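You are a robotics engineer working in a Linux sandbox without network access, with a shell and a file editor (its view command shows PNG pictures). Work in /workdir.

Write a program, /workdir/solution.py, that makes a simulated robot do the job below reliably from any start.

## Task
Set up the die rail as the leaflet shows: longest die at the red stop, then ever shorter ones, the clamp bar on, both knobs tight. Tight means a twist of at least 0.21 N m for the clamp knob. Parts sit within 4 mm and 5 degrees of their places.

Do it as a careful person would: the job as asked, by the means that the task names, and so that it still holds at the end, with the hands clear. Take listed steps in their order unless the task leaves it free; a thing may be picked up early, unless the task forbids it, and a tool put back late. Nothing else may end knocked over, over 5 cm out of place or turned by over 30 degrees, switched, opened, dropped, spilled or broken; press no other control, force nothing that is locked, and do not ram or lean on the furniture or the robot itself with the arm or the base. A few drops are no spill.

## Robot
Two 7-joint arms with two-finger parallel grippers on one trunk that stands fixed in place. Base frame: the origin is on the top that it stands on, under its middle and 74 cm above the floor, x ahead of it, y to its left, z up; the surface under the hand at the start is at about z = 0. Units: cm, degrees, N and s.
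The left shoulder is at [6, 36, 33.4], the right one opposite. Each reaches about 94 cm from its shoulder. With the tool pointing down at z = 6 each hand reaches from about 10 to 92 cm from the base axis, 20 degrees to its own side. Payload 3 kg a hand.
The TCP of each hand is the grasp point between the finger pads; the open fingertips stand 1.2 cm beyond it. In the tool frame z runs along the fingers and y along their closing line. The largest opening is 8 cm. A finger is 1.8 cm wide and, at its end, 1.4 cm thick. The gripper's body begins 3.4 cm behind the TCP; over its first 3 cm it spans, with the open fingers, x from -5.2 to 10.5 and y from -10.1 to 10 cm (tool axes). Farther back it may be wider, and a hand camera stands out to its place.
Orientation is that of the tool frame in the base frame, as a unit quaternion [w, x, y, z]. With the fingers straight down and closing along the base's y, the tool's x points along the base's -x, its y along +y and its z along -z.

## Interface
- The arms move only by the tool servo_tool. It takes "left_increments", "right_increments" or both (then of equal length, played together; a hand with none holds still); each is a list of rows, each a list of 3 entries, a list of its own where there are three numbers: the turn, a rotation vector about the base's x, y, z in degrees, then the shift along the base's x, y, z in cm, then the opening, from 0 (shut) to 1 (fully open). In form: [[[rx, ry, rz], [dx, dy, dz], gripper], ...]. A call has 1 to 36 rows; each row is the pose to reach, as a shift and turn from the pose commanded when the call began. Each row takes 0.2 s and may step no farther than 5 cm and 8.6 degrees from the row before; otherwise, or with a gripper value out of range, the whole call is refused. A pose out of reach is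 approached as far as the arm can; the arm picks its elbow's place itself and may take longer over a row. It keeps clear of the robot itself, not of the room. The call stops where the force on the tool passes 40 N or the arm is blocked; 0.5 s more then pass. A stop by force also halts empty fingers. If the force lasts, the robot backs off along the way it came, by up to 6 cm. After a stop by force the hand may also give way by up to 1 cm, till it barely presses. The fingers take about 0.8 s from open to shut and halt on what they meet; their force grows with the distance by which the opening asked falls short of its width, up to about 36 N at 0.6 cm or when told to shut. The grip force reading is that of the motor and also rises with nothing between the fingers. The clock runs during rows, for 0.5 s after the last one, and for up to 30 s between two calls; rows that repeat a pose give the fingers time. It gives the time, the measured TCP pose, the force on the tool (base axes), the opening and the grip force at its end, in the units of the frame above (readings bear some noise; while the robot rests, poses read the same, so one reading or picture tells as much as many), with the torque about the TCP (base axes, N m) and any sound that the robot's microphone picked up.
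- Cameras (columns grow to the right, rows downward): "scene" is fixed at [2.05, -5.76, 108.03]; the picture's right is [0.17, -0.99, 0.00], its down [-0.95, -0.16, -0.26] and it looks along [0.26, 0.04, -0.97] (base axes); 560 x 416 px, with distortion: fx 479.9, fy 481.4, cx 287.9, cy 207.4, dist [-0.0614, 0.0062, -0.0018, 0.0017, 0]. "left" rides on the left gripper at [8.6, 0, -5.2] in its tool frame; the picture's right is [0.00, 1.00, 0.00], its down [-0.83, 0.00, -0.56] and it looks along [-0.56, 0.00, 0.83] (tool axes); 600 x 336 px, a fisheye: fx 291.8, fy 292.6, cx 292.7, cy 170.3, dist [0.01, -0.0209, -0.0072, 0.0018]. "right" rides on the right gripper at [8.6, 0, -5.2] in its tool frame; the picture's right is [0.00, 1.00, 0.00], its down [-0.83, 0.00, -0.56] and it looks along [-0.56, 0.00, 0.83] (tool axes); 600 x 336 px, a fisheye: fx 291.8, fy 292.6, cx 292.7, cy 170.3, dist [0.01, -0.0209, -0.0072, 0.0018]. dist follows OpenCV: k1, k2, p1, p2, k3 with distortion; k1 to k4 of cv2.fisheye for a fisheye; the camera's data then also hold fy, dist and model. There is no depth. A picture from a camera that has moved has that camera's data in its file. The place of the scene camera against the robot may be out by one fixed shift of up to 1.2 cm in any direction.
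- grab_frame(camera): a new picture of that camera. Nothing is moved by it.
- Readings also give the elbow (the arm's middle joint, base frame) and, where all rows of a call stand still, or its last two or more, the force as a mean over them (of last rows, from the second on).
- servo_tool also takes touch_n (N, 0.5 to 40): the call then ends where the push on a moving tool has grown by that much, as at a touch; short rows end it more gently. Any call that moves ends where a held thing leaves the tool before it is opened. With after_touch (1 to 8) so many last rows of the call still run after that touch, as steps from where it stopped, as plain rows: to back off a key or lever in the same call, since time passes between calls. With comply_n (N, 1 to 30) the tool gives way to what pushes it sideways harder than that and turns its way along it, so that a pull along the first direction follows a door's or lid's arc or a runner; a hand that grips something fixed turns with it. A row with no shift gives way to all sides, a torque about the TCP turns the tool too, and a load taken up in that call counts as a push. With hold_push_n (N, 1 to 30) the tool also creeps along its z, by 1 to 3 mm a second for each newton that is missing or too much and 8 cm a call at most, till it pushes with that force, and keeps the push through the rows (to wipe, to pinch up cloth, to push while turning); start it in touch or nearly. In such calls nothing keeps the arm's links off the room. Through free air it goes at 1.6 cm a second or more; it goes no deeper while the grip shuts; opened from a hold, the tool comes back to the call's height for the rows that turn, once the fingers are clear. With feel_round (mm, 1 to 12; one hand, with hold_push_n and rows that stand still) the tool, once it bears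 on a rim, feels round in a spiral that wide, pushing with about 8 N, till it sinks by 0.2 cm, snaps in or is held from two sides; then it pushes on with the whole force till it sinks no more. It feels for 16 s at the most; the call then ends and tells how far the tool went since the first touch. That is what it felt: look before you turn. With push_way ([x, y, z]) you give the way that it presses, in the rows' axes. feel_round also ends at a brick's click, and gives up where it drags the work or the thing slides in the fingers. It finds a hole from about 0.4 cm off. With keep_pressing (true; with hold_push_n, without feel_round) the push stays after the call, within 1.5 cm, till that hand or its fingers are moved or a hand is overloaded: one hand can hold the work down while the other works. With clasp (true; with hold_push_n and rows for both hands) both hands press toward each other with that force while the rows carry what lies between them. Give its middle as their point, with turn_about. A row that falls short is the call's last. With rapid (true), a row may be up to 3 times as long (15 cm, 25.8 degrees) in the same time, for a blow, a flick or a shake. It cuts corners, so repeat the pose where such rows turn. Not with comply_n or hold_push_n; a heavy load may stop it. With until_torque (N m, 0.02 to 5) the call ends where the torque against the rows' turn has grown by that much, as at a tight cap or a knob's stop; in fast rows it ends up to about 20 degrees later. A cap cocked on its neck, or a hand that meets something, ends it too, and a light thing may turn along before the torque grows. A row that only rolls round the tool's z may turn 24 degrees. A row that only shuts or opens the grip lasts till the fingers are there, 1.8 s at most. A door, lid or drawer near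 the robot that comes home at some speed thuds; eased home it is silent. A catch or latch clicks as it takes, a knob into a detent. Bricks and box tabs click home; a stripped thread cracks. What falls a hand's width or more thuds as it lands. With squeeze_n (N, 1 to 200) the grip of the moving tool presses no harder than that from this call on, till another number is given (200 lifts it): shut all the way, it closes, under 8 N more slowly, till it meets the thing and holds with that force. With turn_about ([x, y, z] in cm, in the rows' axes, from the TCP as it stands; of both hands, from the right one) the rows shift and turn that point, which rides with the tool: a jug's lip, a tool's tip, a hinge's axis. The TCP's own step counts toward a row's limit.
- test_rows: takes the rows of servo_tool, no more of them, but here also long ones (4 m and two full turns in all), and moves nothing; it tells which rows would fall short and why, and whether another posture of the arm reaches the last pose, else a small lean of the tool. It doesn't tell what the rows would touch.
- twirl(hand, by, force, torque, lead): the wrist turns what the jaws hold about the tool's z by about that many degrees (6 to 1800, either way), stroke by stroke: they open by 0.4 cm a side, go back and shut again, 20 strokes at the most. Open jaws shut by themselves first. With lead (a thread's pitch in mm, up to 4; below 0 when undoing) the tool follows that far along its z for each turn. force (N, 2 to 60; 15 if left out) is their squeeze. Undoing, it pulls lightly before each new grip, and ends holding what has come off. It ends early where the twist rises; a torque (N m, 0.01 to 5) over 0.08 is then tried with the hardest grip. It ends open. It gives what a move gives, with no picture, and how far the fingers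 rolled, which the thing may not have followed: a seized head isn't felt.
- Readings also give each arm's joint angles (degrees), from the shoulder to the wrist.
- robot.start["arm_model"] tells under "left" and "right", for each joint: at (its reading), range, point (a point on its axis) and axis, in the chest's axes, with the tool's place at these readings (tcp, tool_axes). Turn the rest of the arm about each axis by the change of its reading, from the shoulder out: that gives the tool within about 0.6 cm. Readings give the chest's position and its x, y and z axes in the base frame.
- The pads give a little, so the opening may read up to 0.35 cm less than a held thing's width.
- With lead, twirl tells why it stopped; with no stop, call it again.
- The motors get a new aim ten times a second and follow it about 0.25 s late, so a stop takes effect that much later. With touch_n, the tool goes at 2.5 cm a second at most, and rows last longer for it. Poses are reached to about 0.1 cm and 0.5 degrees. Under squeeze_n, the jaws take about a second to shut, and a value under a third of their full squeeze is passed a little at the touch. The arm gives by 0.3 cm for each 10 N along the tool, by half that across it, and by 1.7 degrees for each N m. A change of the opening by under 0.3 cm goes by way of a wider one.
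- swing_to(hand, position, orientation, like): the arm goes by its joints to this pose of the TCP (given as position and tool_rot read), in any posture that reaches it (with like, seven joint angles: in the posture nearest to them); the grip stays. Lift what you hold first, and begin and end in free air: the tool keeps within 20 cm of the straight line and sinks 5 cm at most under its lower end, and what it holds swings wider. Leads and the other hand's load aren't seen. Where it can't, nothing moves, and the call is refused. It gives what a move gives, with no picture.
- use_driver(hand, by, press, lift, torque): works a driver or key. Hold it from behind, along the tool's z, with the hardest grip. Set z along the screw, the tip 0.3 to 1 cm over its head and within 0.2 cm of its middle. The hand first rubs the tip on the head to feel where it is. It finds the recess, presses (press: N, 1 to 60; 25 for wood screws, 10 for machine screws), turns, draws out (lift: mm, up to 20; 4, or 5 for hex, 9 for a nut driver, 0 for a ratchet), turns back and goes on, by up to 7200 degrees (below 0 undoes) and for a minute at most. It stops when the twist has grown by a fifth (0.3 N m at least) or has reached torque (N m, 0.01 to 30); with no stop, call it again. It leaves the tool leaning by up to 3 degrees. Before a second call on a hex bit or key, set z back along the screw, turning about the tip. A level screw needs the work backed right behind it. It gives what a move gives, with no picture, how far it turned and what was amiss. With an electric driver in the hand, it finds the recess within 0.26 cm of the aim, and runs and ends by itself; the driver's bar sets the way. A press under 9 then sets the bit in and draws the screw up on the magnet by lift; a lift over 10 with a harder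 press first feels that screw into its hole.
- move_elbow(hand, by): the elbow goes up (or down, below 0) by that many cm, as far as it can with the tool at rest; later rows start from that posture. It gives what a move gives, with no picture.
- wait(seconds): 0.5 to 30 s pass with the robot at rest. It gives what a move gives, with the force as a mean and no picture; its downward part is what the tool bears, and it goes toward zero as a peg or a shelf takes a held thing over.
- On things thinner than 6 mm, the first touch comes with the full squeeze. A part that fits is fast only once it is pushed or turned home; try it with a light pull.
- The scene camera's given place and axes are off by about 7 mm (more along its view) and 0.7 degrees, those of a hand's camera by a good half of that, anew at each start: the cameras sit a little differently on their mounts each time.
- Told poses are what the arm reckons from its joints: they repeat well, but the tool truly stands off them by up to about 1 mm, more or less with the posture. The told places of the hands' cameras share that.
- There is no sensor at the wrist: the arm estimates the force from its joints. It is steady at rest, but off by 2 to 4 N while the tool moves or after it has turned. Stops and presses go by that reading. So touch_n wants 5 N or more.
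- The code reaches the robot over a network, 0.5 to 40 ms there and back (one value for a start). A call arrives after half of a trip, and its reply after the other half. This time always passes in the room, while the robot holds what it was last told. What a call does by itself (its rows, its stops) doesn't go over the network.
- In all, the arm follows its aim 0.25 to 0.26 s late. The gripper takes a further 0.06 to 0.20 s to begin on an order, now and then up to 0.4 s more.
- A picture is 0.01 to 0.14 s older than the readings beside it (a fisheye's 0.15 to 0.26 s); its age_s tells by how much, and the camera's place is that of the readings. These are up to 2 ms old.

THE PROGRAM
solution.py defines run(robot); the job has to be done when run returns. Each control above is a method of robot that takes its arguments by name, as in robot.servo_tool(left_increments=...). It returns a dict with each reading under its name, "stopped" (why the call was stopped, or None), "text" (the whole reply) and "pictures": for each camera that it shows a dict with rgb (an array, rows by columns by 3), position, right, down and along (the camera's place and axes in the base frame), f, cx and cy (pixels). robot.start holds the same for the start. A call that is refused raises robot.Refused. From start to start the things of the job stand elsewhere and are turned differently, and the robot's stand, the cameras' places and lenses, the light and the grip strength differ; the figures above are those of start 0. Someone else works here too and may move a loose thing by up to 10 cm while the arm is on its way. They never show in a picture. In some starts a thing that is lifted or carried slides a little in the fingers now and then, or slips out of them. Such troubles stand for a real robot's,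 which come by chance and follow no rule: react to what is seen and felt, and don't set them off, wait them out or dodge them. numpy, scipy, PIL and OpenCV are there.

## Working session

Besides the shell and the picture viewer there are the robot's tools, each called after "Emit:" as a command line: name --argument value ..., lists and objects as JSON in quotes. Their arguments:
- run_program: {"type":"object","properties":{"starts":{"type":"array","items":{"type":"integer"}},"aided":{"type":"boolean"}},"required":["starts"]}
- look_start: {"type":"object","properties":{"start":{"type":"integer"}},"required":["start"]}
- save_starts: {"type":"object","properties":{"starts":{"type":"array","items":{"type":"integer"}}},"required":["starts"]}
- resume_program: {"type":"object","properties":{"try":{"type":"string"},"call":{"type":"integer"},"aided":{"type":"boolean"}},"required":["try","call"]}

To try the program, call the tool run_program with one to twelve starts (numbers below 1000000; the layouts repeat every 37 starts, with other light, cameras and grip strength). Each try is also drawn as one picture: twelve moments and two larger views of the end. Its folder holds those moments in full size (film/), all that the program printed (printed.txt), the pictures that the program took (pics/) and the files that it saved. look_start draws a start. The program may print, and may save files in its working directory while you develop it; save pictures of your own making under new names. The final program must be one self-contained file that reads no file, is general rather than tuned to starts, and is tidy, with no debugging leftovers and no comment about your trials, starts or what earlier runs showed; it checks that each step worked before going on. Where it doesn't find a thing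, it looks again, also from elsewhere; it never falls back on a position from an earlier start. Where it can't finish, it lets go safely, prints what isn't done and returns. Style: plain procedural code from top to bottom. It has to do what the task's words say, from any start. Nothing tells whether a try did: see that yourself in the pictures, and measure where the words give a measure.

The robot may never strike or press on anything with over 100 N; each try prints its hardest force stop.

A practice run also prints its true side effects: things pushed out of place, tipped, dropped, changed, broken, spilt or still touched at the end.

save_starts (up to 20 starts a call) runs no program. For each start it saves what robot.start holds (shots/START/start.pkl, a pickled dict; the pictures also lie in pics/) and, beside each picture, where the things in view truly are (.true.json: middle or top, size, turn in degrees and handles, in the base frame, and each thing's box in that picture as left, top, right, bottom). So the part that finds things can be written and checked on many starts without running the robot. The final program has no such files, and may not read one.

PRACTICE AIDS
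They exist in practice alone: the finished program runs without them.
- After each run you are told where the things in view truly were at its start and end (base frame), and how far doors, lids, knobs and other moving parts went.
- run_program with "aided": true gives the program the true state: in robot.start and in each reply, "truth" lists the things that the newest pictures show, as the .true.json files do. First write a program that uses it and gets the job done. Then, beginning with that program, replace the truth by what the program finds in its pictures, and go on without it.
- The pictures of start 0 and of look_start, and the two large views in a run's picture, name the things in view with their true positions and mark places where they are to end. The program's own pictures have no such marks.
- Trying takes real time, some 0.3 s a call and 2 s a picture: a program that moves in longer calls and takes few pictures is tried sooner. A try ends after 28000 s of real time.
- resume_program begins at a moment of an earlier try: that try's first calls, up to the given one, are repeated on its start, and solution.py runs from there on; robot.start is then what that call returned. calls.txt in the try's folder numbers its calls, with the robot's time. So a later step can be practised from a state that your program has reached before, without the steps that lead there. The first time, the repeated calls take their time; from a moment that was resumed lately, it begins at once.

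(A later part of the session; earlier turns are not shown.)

Emit:
run_program --starts '[333008,78555,912345,467113,120987,654321]'

```text
start 333008: the program ran to its end; ended at 1325 s after 613 calls; force stops 0; side effects: none; picture: runs/044_start333008/film.png
truly, at the start (base frame, cm): seventy millimetre die middle [30.0, 39.5, 3.6], turned -90.0 degrees; fifty millimetre die middle [40.2, -25.0, 3.6], turned -78.0 degrees; forty millimetre die middle [38.1, 31.0, 2.6], turned 127.0 degrees; thirty millimetre die middle [20.9, -48.4, 2.6], turned -65.0 degrees; twenty five millimetre die middle [30.7, -18.4, 2.6], turned 138.0 degrees; fifteen millimetre die middle [20.1, -23.9, 2.6], turned 44.0 degrees; clamp bar middle [11.6, 2.4, 0.5], turned 98.0 degrees; clamp knob middle [39.7, 18.0, 1.2], turned -146.0 degrees; clamp knob middle [35.3, -11.1, 1.2], turned -156.0 degrees; die holder middle [30.0, 38.5, 1.1], turned -90.0 degrees; die leaflet middle [61.4, 13.3, 13.3], turned -87.0 degrees; die holder middle [40.8, -27.5, 1.1], turned -78.0 degrees
truly, at the end (base frame, cm): seventy millimetre die middle [29.0, 14.1, 4.4], turned 90.0 degrees; fifty millimetre die middle [29.0, 8.1, 4.4], turned -90.0 degrees; forty millimetre die middle [29.0, 3.6, 4.4], turned 90.0 degrees; thirty millimetre die middle [29.0, 0.1, 4.4], turned -90.0 degrees; twenty five millimetre die middle [29.0, -2.6, 4.4], turned 90.0 degrees; twenty millimetre die middle [29.0, -4.9, 4.4], turned -90.0 degrees; fifteen millimetre die middle [29.0, -6.6, 4.4], turned -90.0 degrees; clamp bar middle [26.6, 5.0, 4.3], turned 90.0 degrees; clamp knob middle [26.6, 21.5, 6.0], turned 151.0 degrees; clamp knob middle [26.6, -11.5, 6.0], turned 78.0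 degrees
Trying again: the left arm was stopped on its way: stopped (left hand): the held thing left the tool; the commanded pose is now the measured one.
The die rail is set up.

start 78555: the program ran to its end; ended at 1632 s after 835 calls; force stops 0; side effects: none; picture: runs/044_start78555/film.png
truly, at the start (base frame, cm): seventy millimetre die middle [17.5, 24.4, 2.6], turned 44.0 degrees; fifty millimetre die middle [42.2, -37.0, 2.6], turned -161.0 degrees; forty millimetre die middle [28.9, 28.0, 2.6], turned -151.0 degrees; thirty millimetre die middle [26.1, -30.1, 2.6], turned -124.0 degrees; twenty five millimetre die middle [49.7, -15.6, 2.6], turned -10.0 degrees; twenty millimetre die middle [32.0, 50.8, 2.6], turned 142.0 degrees; fifteen millimetre die middle [20.8, -29.5, 2.6], turned 94.0 degrees; clamp bar middle [14.2, -6.4, 0.5], turned -91.0 degrees; clamp knob middle [40.7, 17.0, 1.2], turned -94.0 degrees; clamp knob middle [47.3, 3.3, 1.2], turned -131.0 degrees; die leaflet middle [64.7, 1.5, 13.3], turned -87.0 degrees; die holder middle [35.0, -33.5, 1.1], turned -90.0 degrees; die holder middle [35.0, 33.5, 1.1], turned -90.0 degrees
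truly, at the end (base frame, cm): seventy millimetre die middle [34.0, 9.1, 4.4], turned 90.0 degrees; fifty millimetre die middle [34.0, 3.1, 4.4], turned -90.0 degrees; forty millimetre die middle [34.0, -1.4, 4.4], turned -90.0 degrees; thirty millimetre die middle [34.0, -4.9, 4.4], turned 90.0 degrees; twenty five millimetre die middle [34.0, -7.6, 4.4], turned -90.0 degrees; twenty millimetre die middle [34.0, -9.9, 4.4], turned 90.0 degrees; fifteen millimetre die middle [34.0, -11.7, 4.4], turned -90.0 degrees; clamp bar middle [31.5, 0.0, 4.3], turned -90.0 degrees; clamp knob middle [31.6, 16.5, 6.0], turned -16.0 degrees; clamp knob middle [31.6, -16.5, 6.0], turned -169.0 degrees
Trying again: the fingers missed the 70 mm die.
Trying again: the 70 mm die has slipped.
Trying again: the 20 mm die has slipped.
The die rail is set up.

start 912345: the program ran to its end; ended at 1161 s after 551 calls; force stops 1, the hardest at 40 N; side effects: none; picture: runs/044_start912345/film.png
truly, at the start (base frame, cm): seventy millimetre die middle [42.7, 31.2, 3.6], turned -62.0 degrees; fifty millimetre die middle [17.0, -39.7, 2.6], turned 87.0 degrees; forty millimetre die middle [19.7, 16.2, 2.6], turned 85.0 degrees; thirty millimetre die middle [53.7, -42.1, 2.6], turned 88.0 degrees; twenty five millimetre die middle [44.2, -23.1, 2.6], turned 98.0 degrees; twenty millimetre die middle [30.1, 34.6, 2.6], turned -61.0 degrees; fifteen millimetre die middle [52.0, -34.4, 2.6], turned 113.0 degrees; clamp bar middle [20.5, -7.8, 0.5], turned 89.0 degrees; clamp knob middle [41.5, 8.5, 1.2], turned -124.0 degrees; clamp knob middle [45.3, -5.6, 1.2], turned 10.0 degrees; die leaflet middle [62.1, -9.2, 13.3], turned -86.0 degrees; die holder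 middle [35.0, -38.5, 1.1], turned -90.0 degrees; die holder middle [43.1, 30.3, 1.1], turned -62.0 degrees
truly, at the end (base frame, cm): seventy millimetre die middle [34.0, 4.1, 4.4], turned -90.0 degrees; fifty millimetre die middle [34.0, -1.9, 4.4], turned 90.0 degrees; forty millimetre die middle [34.0, -6.4, 4.4], turned 90.0 degrees; thirty millimetre die middle [34.0, -9.9, 4.4], turned -90.0 degrees; twenty five millimetre die middle [34.0, -12.6, 4.4], turned -90.0 degrees; twenty millimetre die middle [34.0, -14.9, 4.4], turned -90.0 degrees; fifteen millimetre die middle [34.0, -16.7, 4.4], turned 90.0 degrees; clamp bar middle [31.5, -5.0, 4.3], turned 90.0 degrees; clamp knob middle [31.6, 11.5, 6.0], turned -74.0 degrees; clamp knob middle [31.6, -21.5, 6.0], turned 65.0 degrees
Trying again: the 50 mm die has slipped.
The die rail is set up.

start 467113: the program ran to its end; ended at 1348 s after 674 calls; force stops 1, the hardest at 40 N; side effects: none; picture: runs/044_start467113/film.png
truly, at the start (base frame, cm): seventy millimetre die middle [35.8, 34.4, 3.6], turned -85.0 degrees; fifty millimetre die middle [35.0, -36.0, 3.6], turned -90.0 degrees; forty millimetre die middle [36.5, 25.9, 3.6], turned -85.0 degrees; thirty millimetre die middle [37.6, -56.3, 2.6], turned 123.0 degrees; twenty five millimetre die middle [22.5, -35.6, 2.6], turned 42.0 degrees; twenty millimetre die middle [23.5, 31.0, 2.6], turned 88.0 degrees; fifteen millimetre die middle [41.7, -40.6, 2.6], turned 77.0 degrees; clamp bar middle [21.4, -11.2, 0.5], turned -93.0 degrees; clamp knob middle [41.6, -11.4, 1.2], turned -64.0 degrees; clamp knob middle [45.2, -23.1, 1.2], turned 164.0 degrees; die leaflet middle [60.9, 1.6, 13.3], turned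 -84.0 degrees; die holder middle [35.0, -38.5, 1.1], turned -90.0 degrees; die holder middle [35.9, 33.4, 1.1], turned -85.0 degrees
truly, at the end (base frame, cm): seventy millimetre die middle [34.0, 4.1, 4.4], turned -90.0 degrees; fifty millimetre die middle [34.0, -1.9, 4.4], turned 90.0 degrees; forty millimetre die middle [34.0, -6.4, 4.4], turned -90.0 degrees; thirty millimetre die middle [34.0, -9.9, 4.4], turned -90.0 degrees; twenty five millimetre die middle [34.0, -12.6, 4.4], turned -90.0 degrees; twenty millimetre die middle [34.0, -14.9, 4.4], turned -90.0 degrees; fifteen millimetre die middle [34.0, -16.7, 4.4], turned 90.0 degrees; clamp bar middle [31.6, -4.9, 4.3], turned -90.0 degrees; clamp knob middle [31.6, 11.5, 6.0], turned 99.0 degrees; clamp knob middle [31.6, -21.5, 6.0], turned 2.0 degrees
Trying again: the 70 mm die has slipped.
Trying again: the 70 mm die is not where it was.
The die rail is set up.

start 120987: the program ran to its end; ended at 1108 s after 505 calls; force stops 0; side effects: none; picture: runs/044_start120987/film.png
truly, at the start (base frame, cm): seventy millimetre die middle [19.8, 24.1, 2.6], turned -140.0 degrees; fifty millimetre die middle [35.0, -31.0, 3.6], turned -90.0 degrees; forty millimetre die middle [30.5, 21.4, 2.6], turned -154.0 degrees; thirty millimetre die middle [38.7, -49.2, 2.6], turned -160.0 degrees; twenty five millimetre die middle [24.3, -20.5, 2.6], turned 91.0 degrees; twenty millimetre die middle [29.7, 50.6, 1.0], turned -26.0 degrees; fifteen millimetre die middle [25.6, -29.9, 2.6], turned 84.0 degrees; clamp bar middle [14.1, -6.6, 0.5], turned 82.0 degrees; clamp knob middle [41.1, 1.7, 1.2], turned 40.0 degrees; clamp knob middle [42.8, -6.5, 1.2], turned -11.0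 degrees; die leaflet middle [58.8, -4.2, 13.3], turned -88.0 degrees; die holder middle [35.0, 33.5, 1.1], turned -90.0 degrees; die holder middle [35.0, -33.5, 1.1], turned -90.0 degrees
truly, at the end (base frame, cm): seventy millimetre die middle [34.0, 9.1, 4.4], turned 90.0 degrees; fifty millimetre die middle [34.0, 3.1, 4.4], turned -90.0 degrees; forty millimetre die middle [34.0, -1.4, 4.4], turned 90.0 degrees; thirty millimetre die middle [34.0, -4.9, 4.4], turned -90.0 degrees; twenty five millimetre die middle [34.0, -7.6, 4.4], turned 90.0 degrees; twenty millimetre die middle [34.0, -9.9, 4.4], turned 90.0 degrees; fifteen millimetre die middle [34.0, -11.7, 4.4], turned -90.0 degrees; clamp bar middle [31.6, 0.0, 4.3], turned -90.0 degrees; clamp knob middle [31.6, 16.5, 6.0], turned 91.0 degrees; clamp knob middle [31.6, -16.5, 6.0], turned 135.0 degrees
The die rail is set up.

start 654321: the program ran to its end; ended at 1124 s after 506 calls; force stops 0; side effects: none; picture: runs/044_start654321/film.png
truly, at the start (base frame, cm): seventy millimetre die middle [33.1, 44.5, 1.3], turned 58.0 degrees; fifty millimetre die middle [15.2, -11.9, 2.6], turned -28.0 degrees; forty millimetre die middle [42.5, 33.0, 3.6], turned -85.0 degrees; thirty millimetre die middle [22.2, -24.4, 2.6], turned 109.0 degrees; twenty five millimetre die middle [22.4, -8.6, 2.6], turned -173.0 degrees; twenty millimetre die middle [29.3, 53.5, 2.6], turned -147.0 degrees; fifteen millimetre die middle [28.4, -15.7, 2.6], turned 9.0 degrees; clamp bar middle [17.9, 17.6, 0.5], turned 88.0 degrees; clamp knob middle [40.6, 19.1, 1.2], turned 153.0 degrees; clamp knob middle [48.5, -1.0, 1.2], turned -50.0 degrees; die leaflet middle [67.5, 7.2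, 13.3], turned -93.0 degrees; die holder middle [41.8, 40.5, 1.1], turned -85.0 degrees; die holder middle [35.0, -23.5, 1.1], turned -90.0 degrees
truly, at the end (base frame, cm): seventy millimetre die middle [34.0, 19.1, 4.4], turned -90.0 degrees; fifty millimetre die middle [34.0, 13.1, 4.4], turned -90.0 degrees; forty millimetre die middle [34.0, 8.6, 4.4], turned -90.0 degrees; thirty millimetre die middle [34.0, 5.1, 4.4], turned -90.0 degrees; twenty five millimetre die middle [34.0, 2.4, 4.4], turned 90.0 degrees; twenty millimetre die middle [34.0, 0.1, 4.4], turned 90.0 degrees; fifteen millimetre die middle [34.0, -1.6, 4.4], turned -90.0 degrees; clamp bar middle [31.6, 10.0, 4.3], turned -90.0 degrees; clamp knob middle [31.6, 26.5, 6.0], turned 58.0 degrees; clamp knob middle [31.6, -6.5, 6.0], turned 93.0 degrees
The die rail is set up.
```

```bash
cd /workdir && cmp solution.py final_v6.py && echo same; for s in 271828 141421 173205 577215; do echo $s layout $((s%37)) $(ls -d runs/*start$s 2>/dev/null); done
```

```text
same
271828 layout 26
141421 layout 7
173205 layout 8
577215 layout 15
```

Emit:
run_program --starts '[271828,141421,173205,577215]'

```text
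start 271828: the program ran to its end; ended at 1261 s after 603 calls; force stops 1, the hardest at 40 N; side effects: none; picture: runs/045_start271828/film.png
truly, at the start (base frame, cm): seventy millimetre die middle [14.4, 12.0, 2.6], turned -1.0 degrees; fifty millimetre die middle [16.9, -47.1, 2.6], turned 171.0 degrees; forty millimetre die middle [23.6, -1.0, 2.6], turned 176.0 degrees; thirty millimetre die middle [29.8, -69.3, 2.6], turned 84.0 degrees; twenty five millimetre die middle [25.2, -48.8, 2.6], turned -24.0 degrees; twenty millimetre die middle [25.0, 24.4, 2.6], turned -138.0 degrees; fifteen millimetre die middle [43.3, -63.1, 2.6], turned -46.0 degrees; clamp bar middle [21.0, -25.6, 0.5], turned -97.0 degrees; clamp knob middle [41.8, -16.6, 1.2], turned -97.0 degrees; clamp knob middle [40.2, -23.4, 1.2], turned -118.0 degrees; die leaflet middle [65.6, -16.1, 13.3], turned -91.0 degrees; die holder middle [35.0, 13.5, 1.1], turned -90.0 degrees
truly, at the end (base frame, cm): seventy millimetre die middle [34.0, -10.9, 4.4], turned 90.0 degrees; fifty millimetre die middle [34.0, -16.9, 4.4], turned -90.0 degrees; forty millimetre die middle [34.0, -21.4, 4.4], turned -90.0 degrees; thirty millimetre die middle [34.0, -24.9, 4.4], turned -90.0 degrees; twenty five millimetre die middle [34.0, -27.6, 4.4], turned 90.0 degrees; twenty millimetre die middle [34.0, -29.9, 4.4], turned -90.0 degrees; fifteen millimetre die middle [34.0, -31.6, 4.4], turned -90.0 degrees; clamp bar middle [31.6, -19.9, 4.3], turned -90.0 degrees; clamp knob middle [31.6, -3.5, 6.0], turned 42.0 degrees; clamp knob middle [31.6, -36.5, 6.0], turned -156.0 degrees
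Trying again: the fingers missed the 30 mm die.
The die rail is set up.

start 141421: the program ran to its end; ended at 1190 s after 577 calls; force stops 0; side effects: none; picture: runs/045_start141421/film.png
truly, at the start (base frame, cm): seventy millimetre die middle [26.1, 36.4, 2.6], turned -82.0 degrees; fifty millimetre die middle [15.3, -18.7, 2.6], turned -1.0 degrees; forty millimetre die middle [47.8, 31.7, 2.6], turned 71.0 degrees; thirty millimetre die middle [22.9, -49.9, 2.6], turned 103.0 degrees; twenty five millimetre die middle [19.8, -13.2, 2.6], turned 133.0 degrees; twenty millimetre die middle [41.9, 44.4, 2.6], turned -58.0 degrees; fifteen millimetre die middle [29.7, -39.3, 2.6], turned -75.0 degrees; clamp bar middle [19.5, 9.5, 0.5], turned 87.0 degrees; clamp knob middle [46.4, 5.2, 1.2], turned 19.0 degrees; clamp knob middle [43.1, -4.2, 1.2], turned -4.0 degrees; die leaflet middle [63.8, 2.0, 13.3], turned -96.0 degrees; die holder middle [35.0, 33.5, 1.1], turned -90.0 degrees; die holder middle [35.0, -33.5, 1.1], turned -90.0 degrees
truly, at the end (base frame, cm): seventy millimetre die middle [34.0, 9.1, 4.4], turned 90.0 degrees; fifty millimetre die middle [34.0, 3.1, 4.4], turned -90.0 degrees; forty millimetre die middle [34.0, -1.4, 4.4], turned -90.0 degrees; thirty millimetre die middle [34.0, -4.9, 4.4], turned 90.0 degrees; twenty five millimetre die middle [34.0, -7.6, 4.4], turned 90.0 degrees; twenty millimetre die middle [34.0, -9.9, 4.4], turned -90.0 degrees; fifteen millimetre die middle [34.0, -11.7, 4.4], turned 90.0 degrees; clamp bar middle [31.6, 0.0, 4.3], turned -90.0 degrees; clamp knob middle [31.6, 16.5, 6.0], turned 38.0 degrees; clamp knob middle [31.6, -16.5, 6.0], turned 168.0 degrees
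Trying again: the bar does not go over the studs.
The die rail is set up.

start 173205: the program ran to its end; ended at 1085 s after 494 calls; force stops 0; side effects: none; picture: runs/045_start173205/film.png
truly, at the start (base frame, cm): seventy millimetre die middle [30.0, 39.5, 3.6], turned -90.0 degrees; fifty millimetre die middle [40.2, -25.0, 3.6], turned -78.0 degrees; forty millimetre die middle [38.1, 31.1, 2.6], turned 127.0 degrees; thirty millimetre die middle [20.9, -48.4, 2.6], turned -65.0 degrees; twenty five millimetre die middle [30.7, -18.4, 2.6], turned 138.0 degrees; fifteen millimetre die middle [20.1, -23.9, 2.6], turned 44.0 degrees; clamp bar middle [11.6, 2.4, 0.5], turned 98.0 degrees; clamp knob middle [39.7, 18.0, 1.2], turned -146.0 degrees; clamp knob middle [35.3, -11.1, 1.2], turned -156.0 degrees; die leaflet middle [61.4, 13.4, 13.3], turned -87.0 degrees; die holder middle [30.0, 38.5, 1.1], turned -90.0 degrees; die holder middle [40.8, -27.5, 1.1], turned -78.0 degrees
truly, at the end (base frame, cm): seventy millimetre die middle [29.0, 14.1, 4.4], turned 90.0 degrees; fifty millimetre die middle [29.0, 8.1, 4.4], turned -90.0 degrees; forty millimetre die middle [29.0, 3.6, 4.4], turned 90.0 degrees; thirty millimetre die middle [29.0, 0.1, 4.4], turned -90.0 degrees; twenty five millimetre die middle [29.0, -2.6, 4.4], turned 90.0 degrees; twenty millimetre die middle [29.0, -4.9, 4.4], turned 90.0 degrees; fifteen millimetre die middle [29.0, -6.7, 4.4], turned -90.0 degrees; clamp bar middle [26.6, 5.0, 4.3], turned 90.0 degrees; clamp knob middle [26.6, 21.5, 6.0], turned 115.0 degrees; clamp knob middle [26.6, -11.5, 6.0], turned 77.0 degrees
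The die rail is set up.

start 577215: the program ran to its end; ended at 1197 s after 547 calls; force stops 0; side effects: none; picture: runs/045_start577215/film.png
truly, at the start (base frame, cm): seventy millimetre die middle [15.2, 22.5, 2.6], turned 112.0 degrees; fifty millimetre die middle [23.8, -33.1, 1.3], turned -102.0 degrees; forty millimetre die middle [24.9, 9.4, 2.6], turned -12.0 degrees; thirty millimetre die middle [37.2, -57.0, 2.6], turned 50.0 degrees; twenty five millimetre die middle [24.7, -26.4, 2.6], turned -109.0 degrees; twenty millimetre die middle [29.2, 46.6, 1.0], turned 14.0 degrees; fifteen millimetre die middle [25.9, -38.3, 2.6], turned 0.0 degrees; clamp bar middle [14.9, -6.9, 0.5], turned -105.0 degrees; clamp knob middle [42.7, 10.3, 1.2], turned -166.0 degrees; clamp knob middle [43.0, -13.8, 1.2], turned 140.0 degrees; die leaflet middle [61.2, 1.4, 13.3], turned -102.0 degrees; die holder middle [35.0, -38.5, 1.1], turned -90.0 degrees; die holder middle [33.5, 29.6, 1.1], turned -88.0 degrees
truly, at the end (base frame, cm): seventy millimetre die middle [34.0, 4.1, 4.4], turned -90.0 degrees; fifty millimetre die middle [34.0, -1.9, 4.4], turned -90.0 degrees; forty millimetre die middle [34.0, -6.4, 4.4], turned 90.0 degrees; thirty millimetre die middle [34.0, -9.9, 4.4], turned 90.0 degrees; twenty five millimetre die middle [34.0, -12.6, 4.4], turned 90.0 degrees; twenty millimetre die middle [34.0, -14.9, 4.4], turned 90.0 degrees; fifteen millimetre die middle [34.0, -16.6, 4.4], turned -90.0 degrees; clamp bar middle [31.6, -5.0, 4.3], turned -90.0 degrees; clamp knob middle [31.6, 11.5, 6.0], turned -150.0 degrees; clamp knob middle [31.6, -21.5, 6.0], turned -110.0 degrees
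The die rail is set up.
```

View /workdir/runs/045_start141421/film.png

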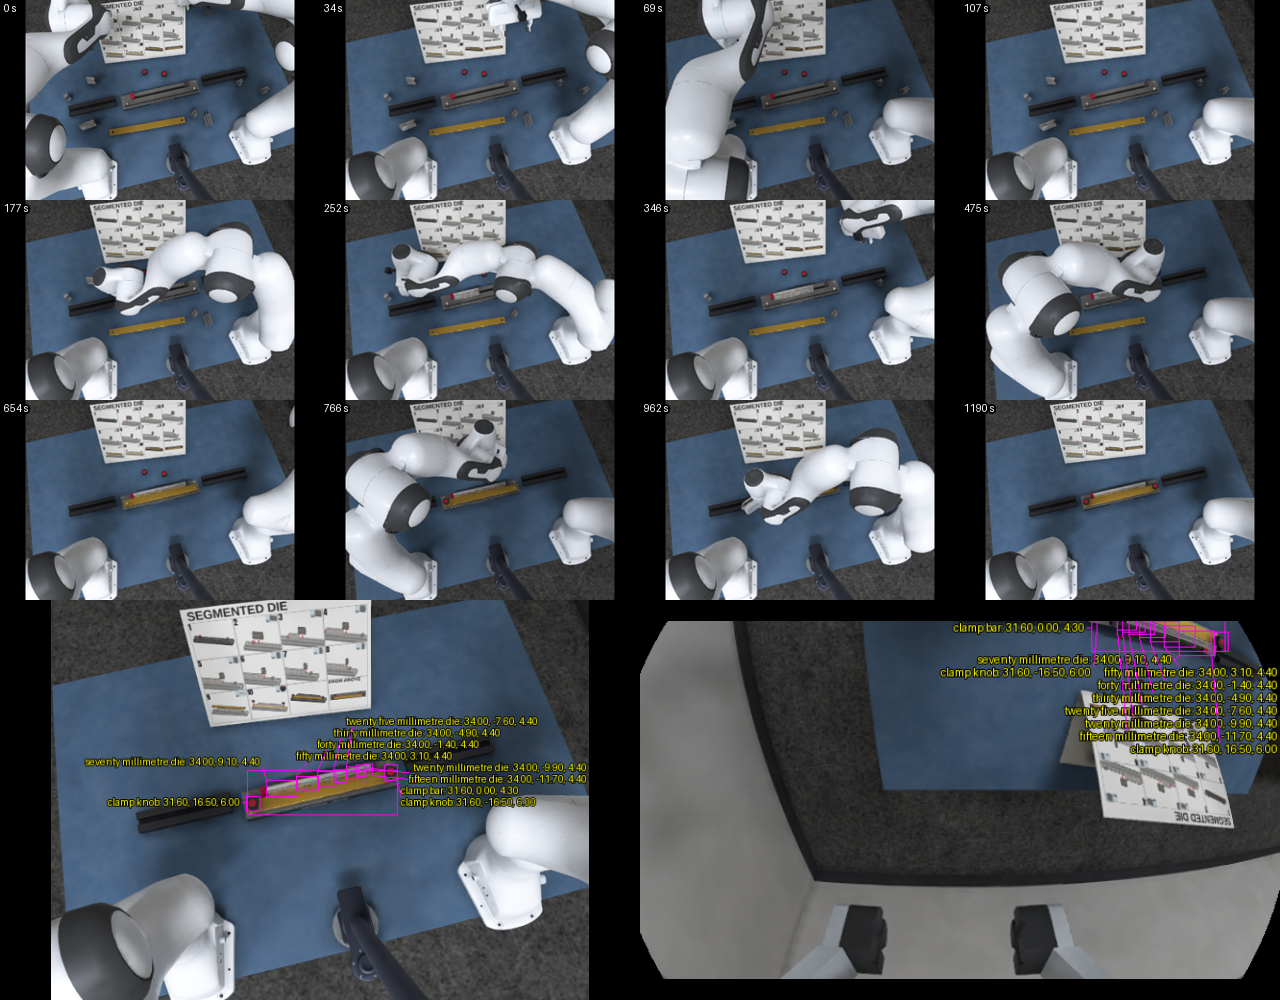

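```bash
cd /workdir && cmp solution.py final_v6.py && cmp solution.py runs/045_start577215/solution.py && cmp solution.py runs/044_start333008/solution.py && echo "same file as in the last ten tries"; grep -nE "note\(|pickle|open\(|truth|import os|sleep" solution.py; grep -n "^import\|^from" solution.py; cat runs/04[45]_start*/printed.txt | sort | uniq -c
```

```text
same file as in the last ten tries
5:import itertools
7:import cv2
8:import numpy as np
9:from numpy.linalg import inv, norm
10:from scipy.ndimage import gaussian_filter1d, map_coordinates
11:from scipy.optimize import linear_sum_assignment
12:from scipy.spatial import cKDTree
13:from scipy.spatial.transform import Rotation
     10 The die rail is set up.
      1 Trying again: the 20 mm die has slipped.
      1 Trying again: the 50 mm die has slipped.
      2 Trying again: the 70 mm die has slipped.
      1 Trying again: the 70 mm die is not where it was.
      1 Trying again: the bar does not go over the studs.
      1 Trying again: the fingers missed the 30 mm die.
      1 Trying again: the fingers missed the 70 mm die.
      1 Trying again: the left arm was stopped on its way: stopped (left hand): the held thing left the tool; the commanded pose is now the measured one.
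```

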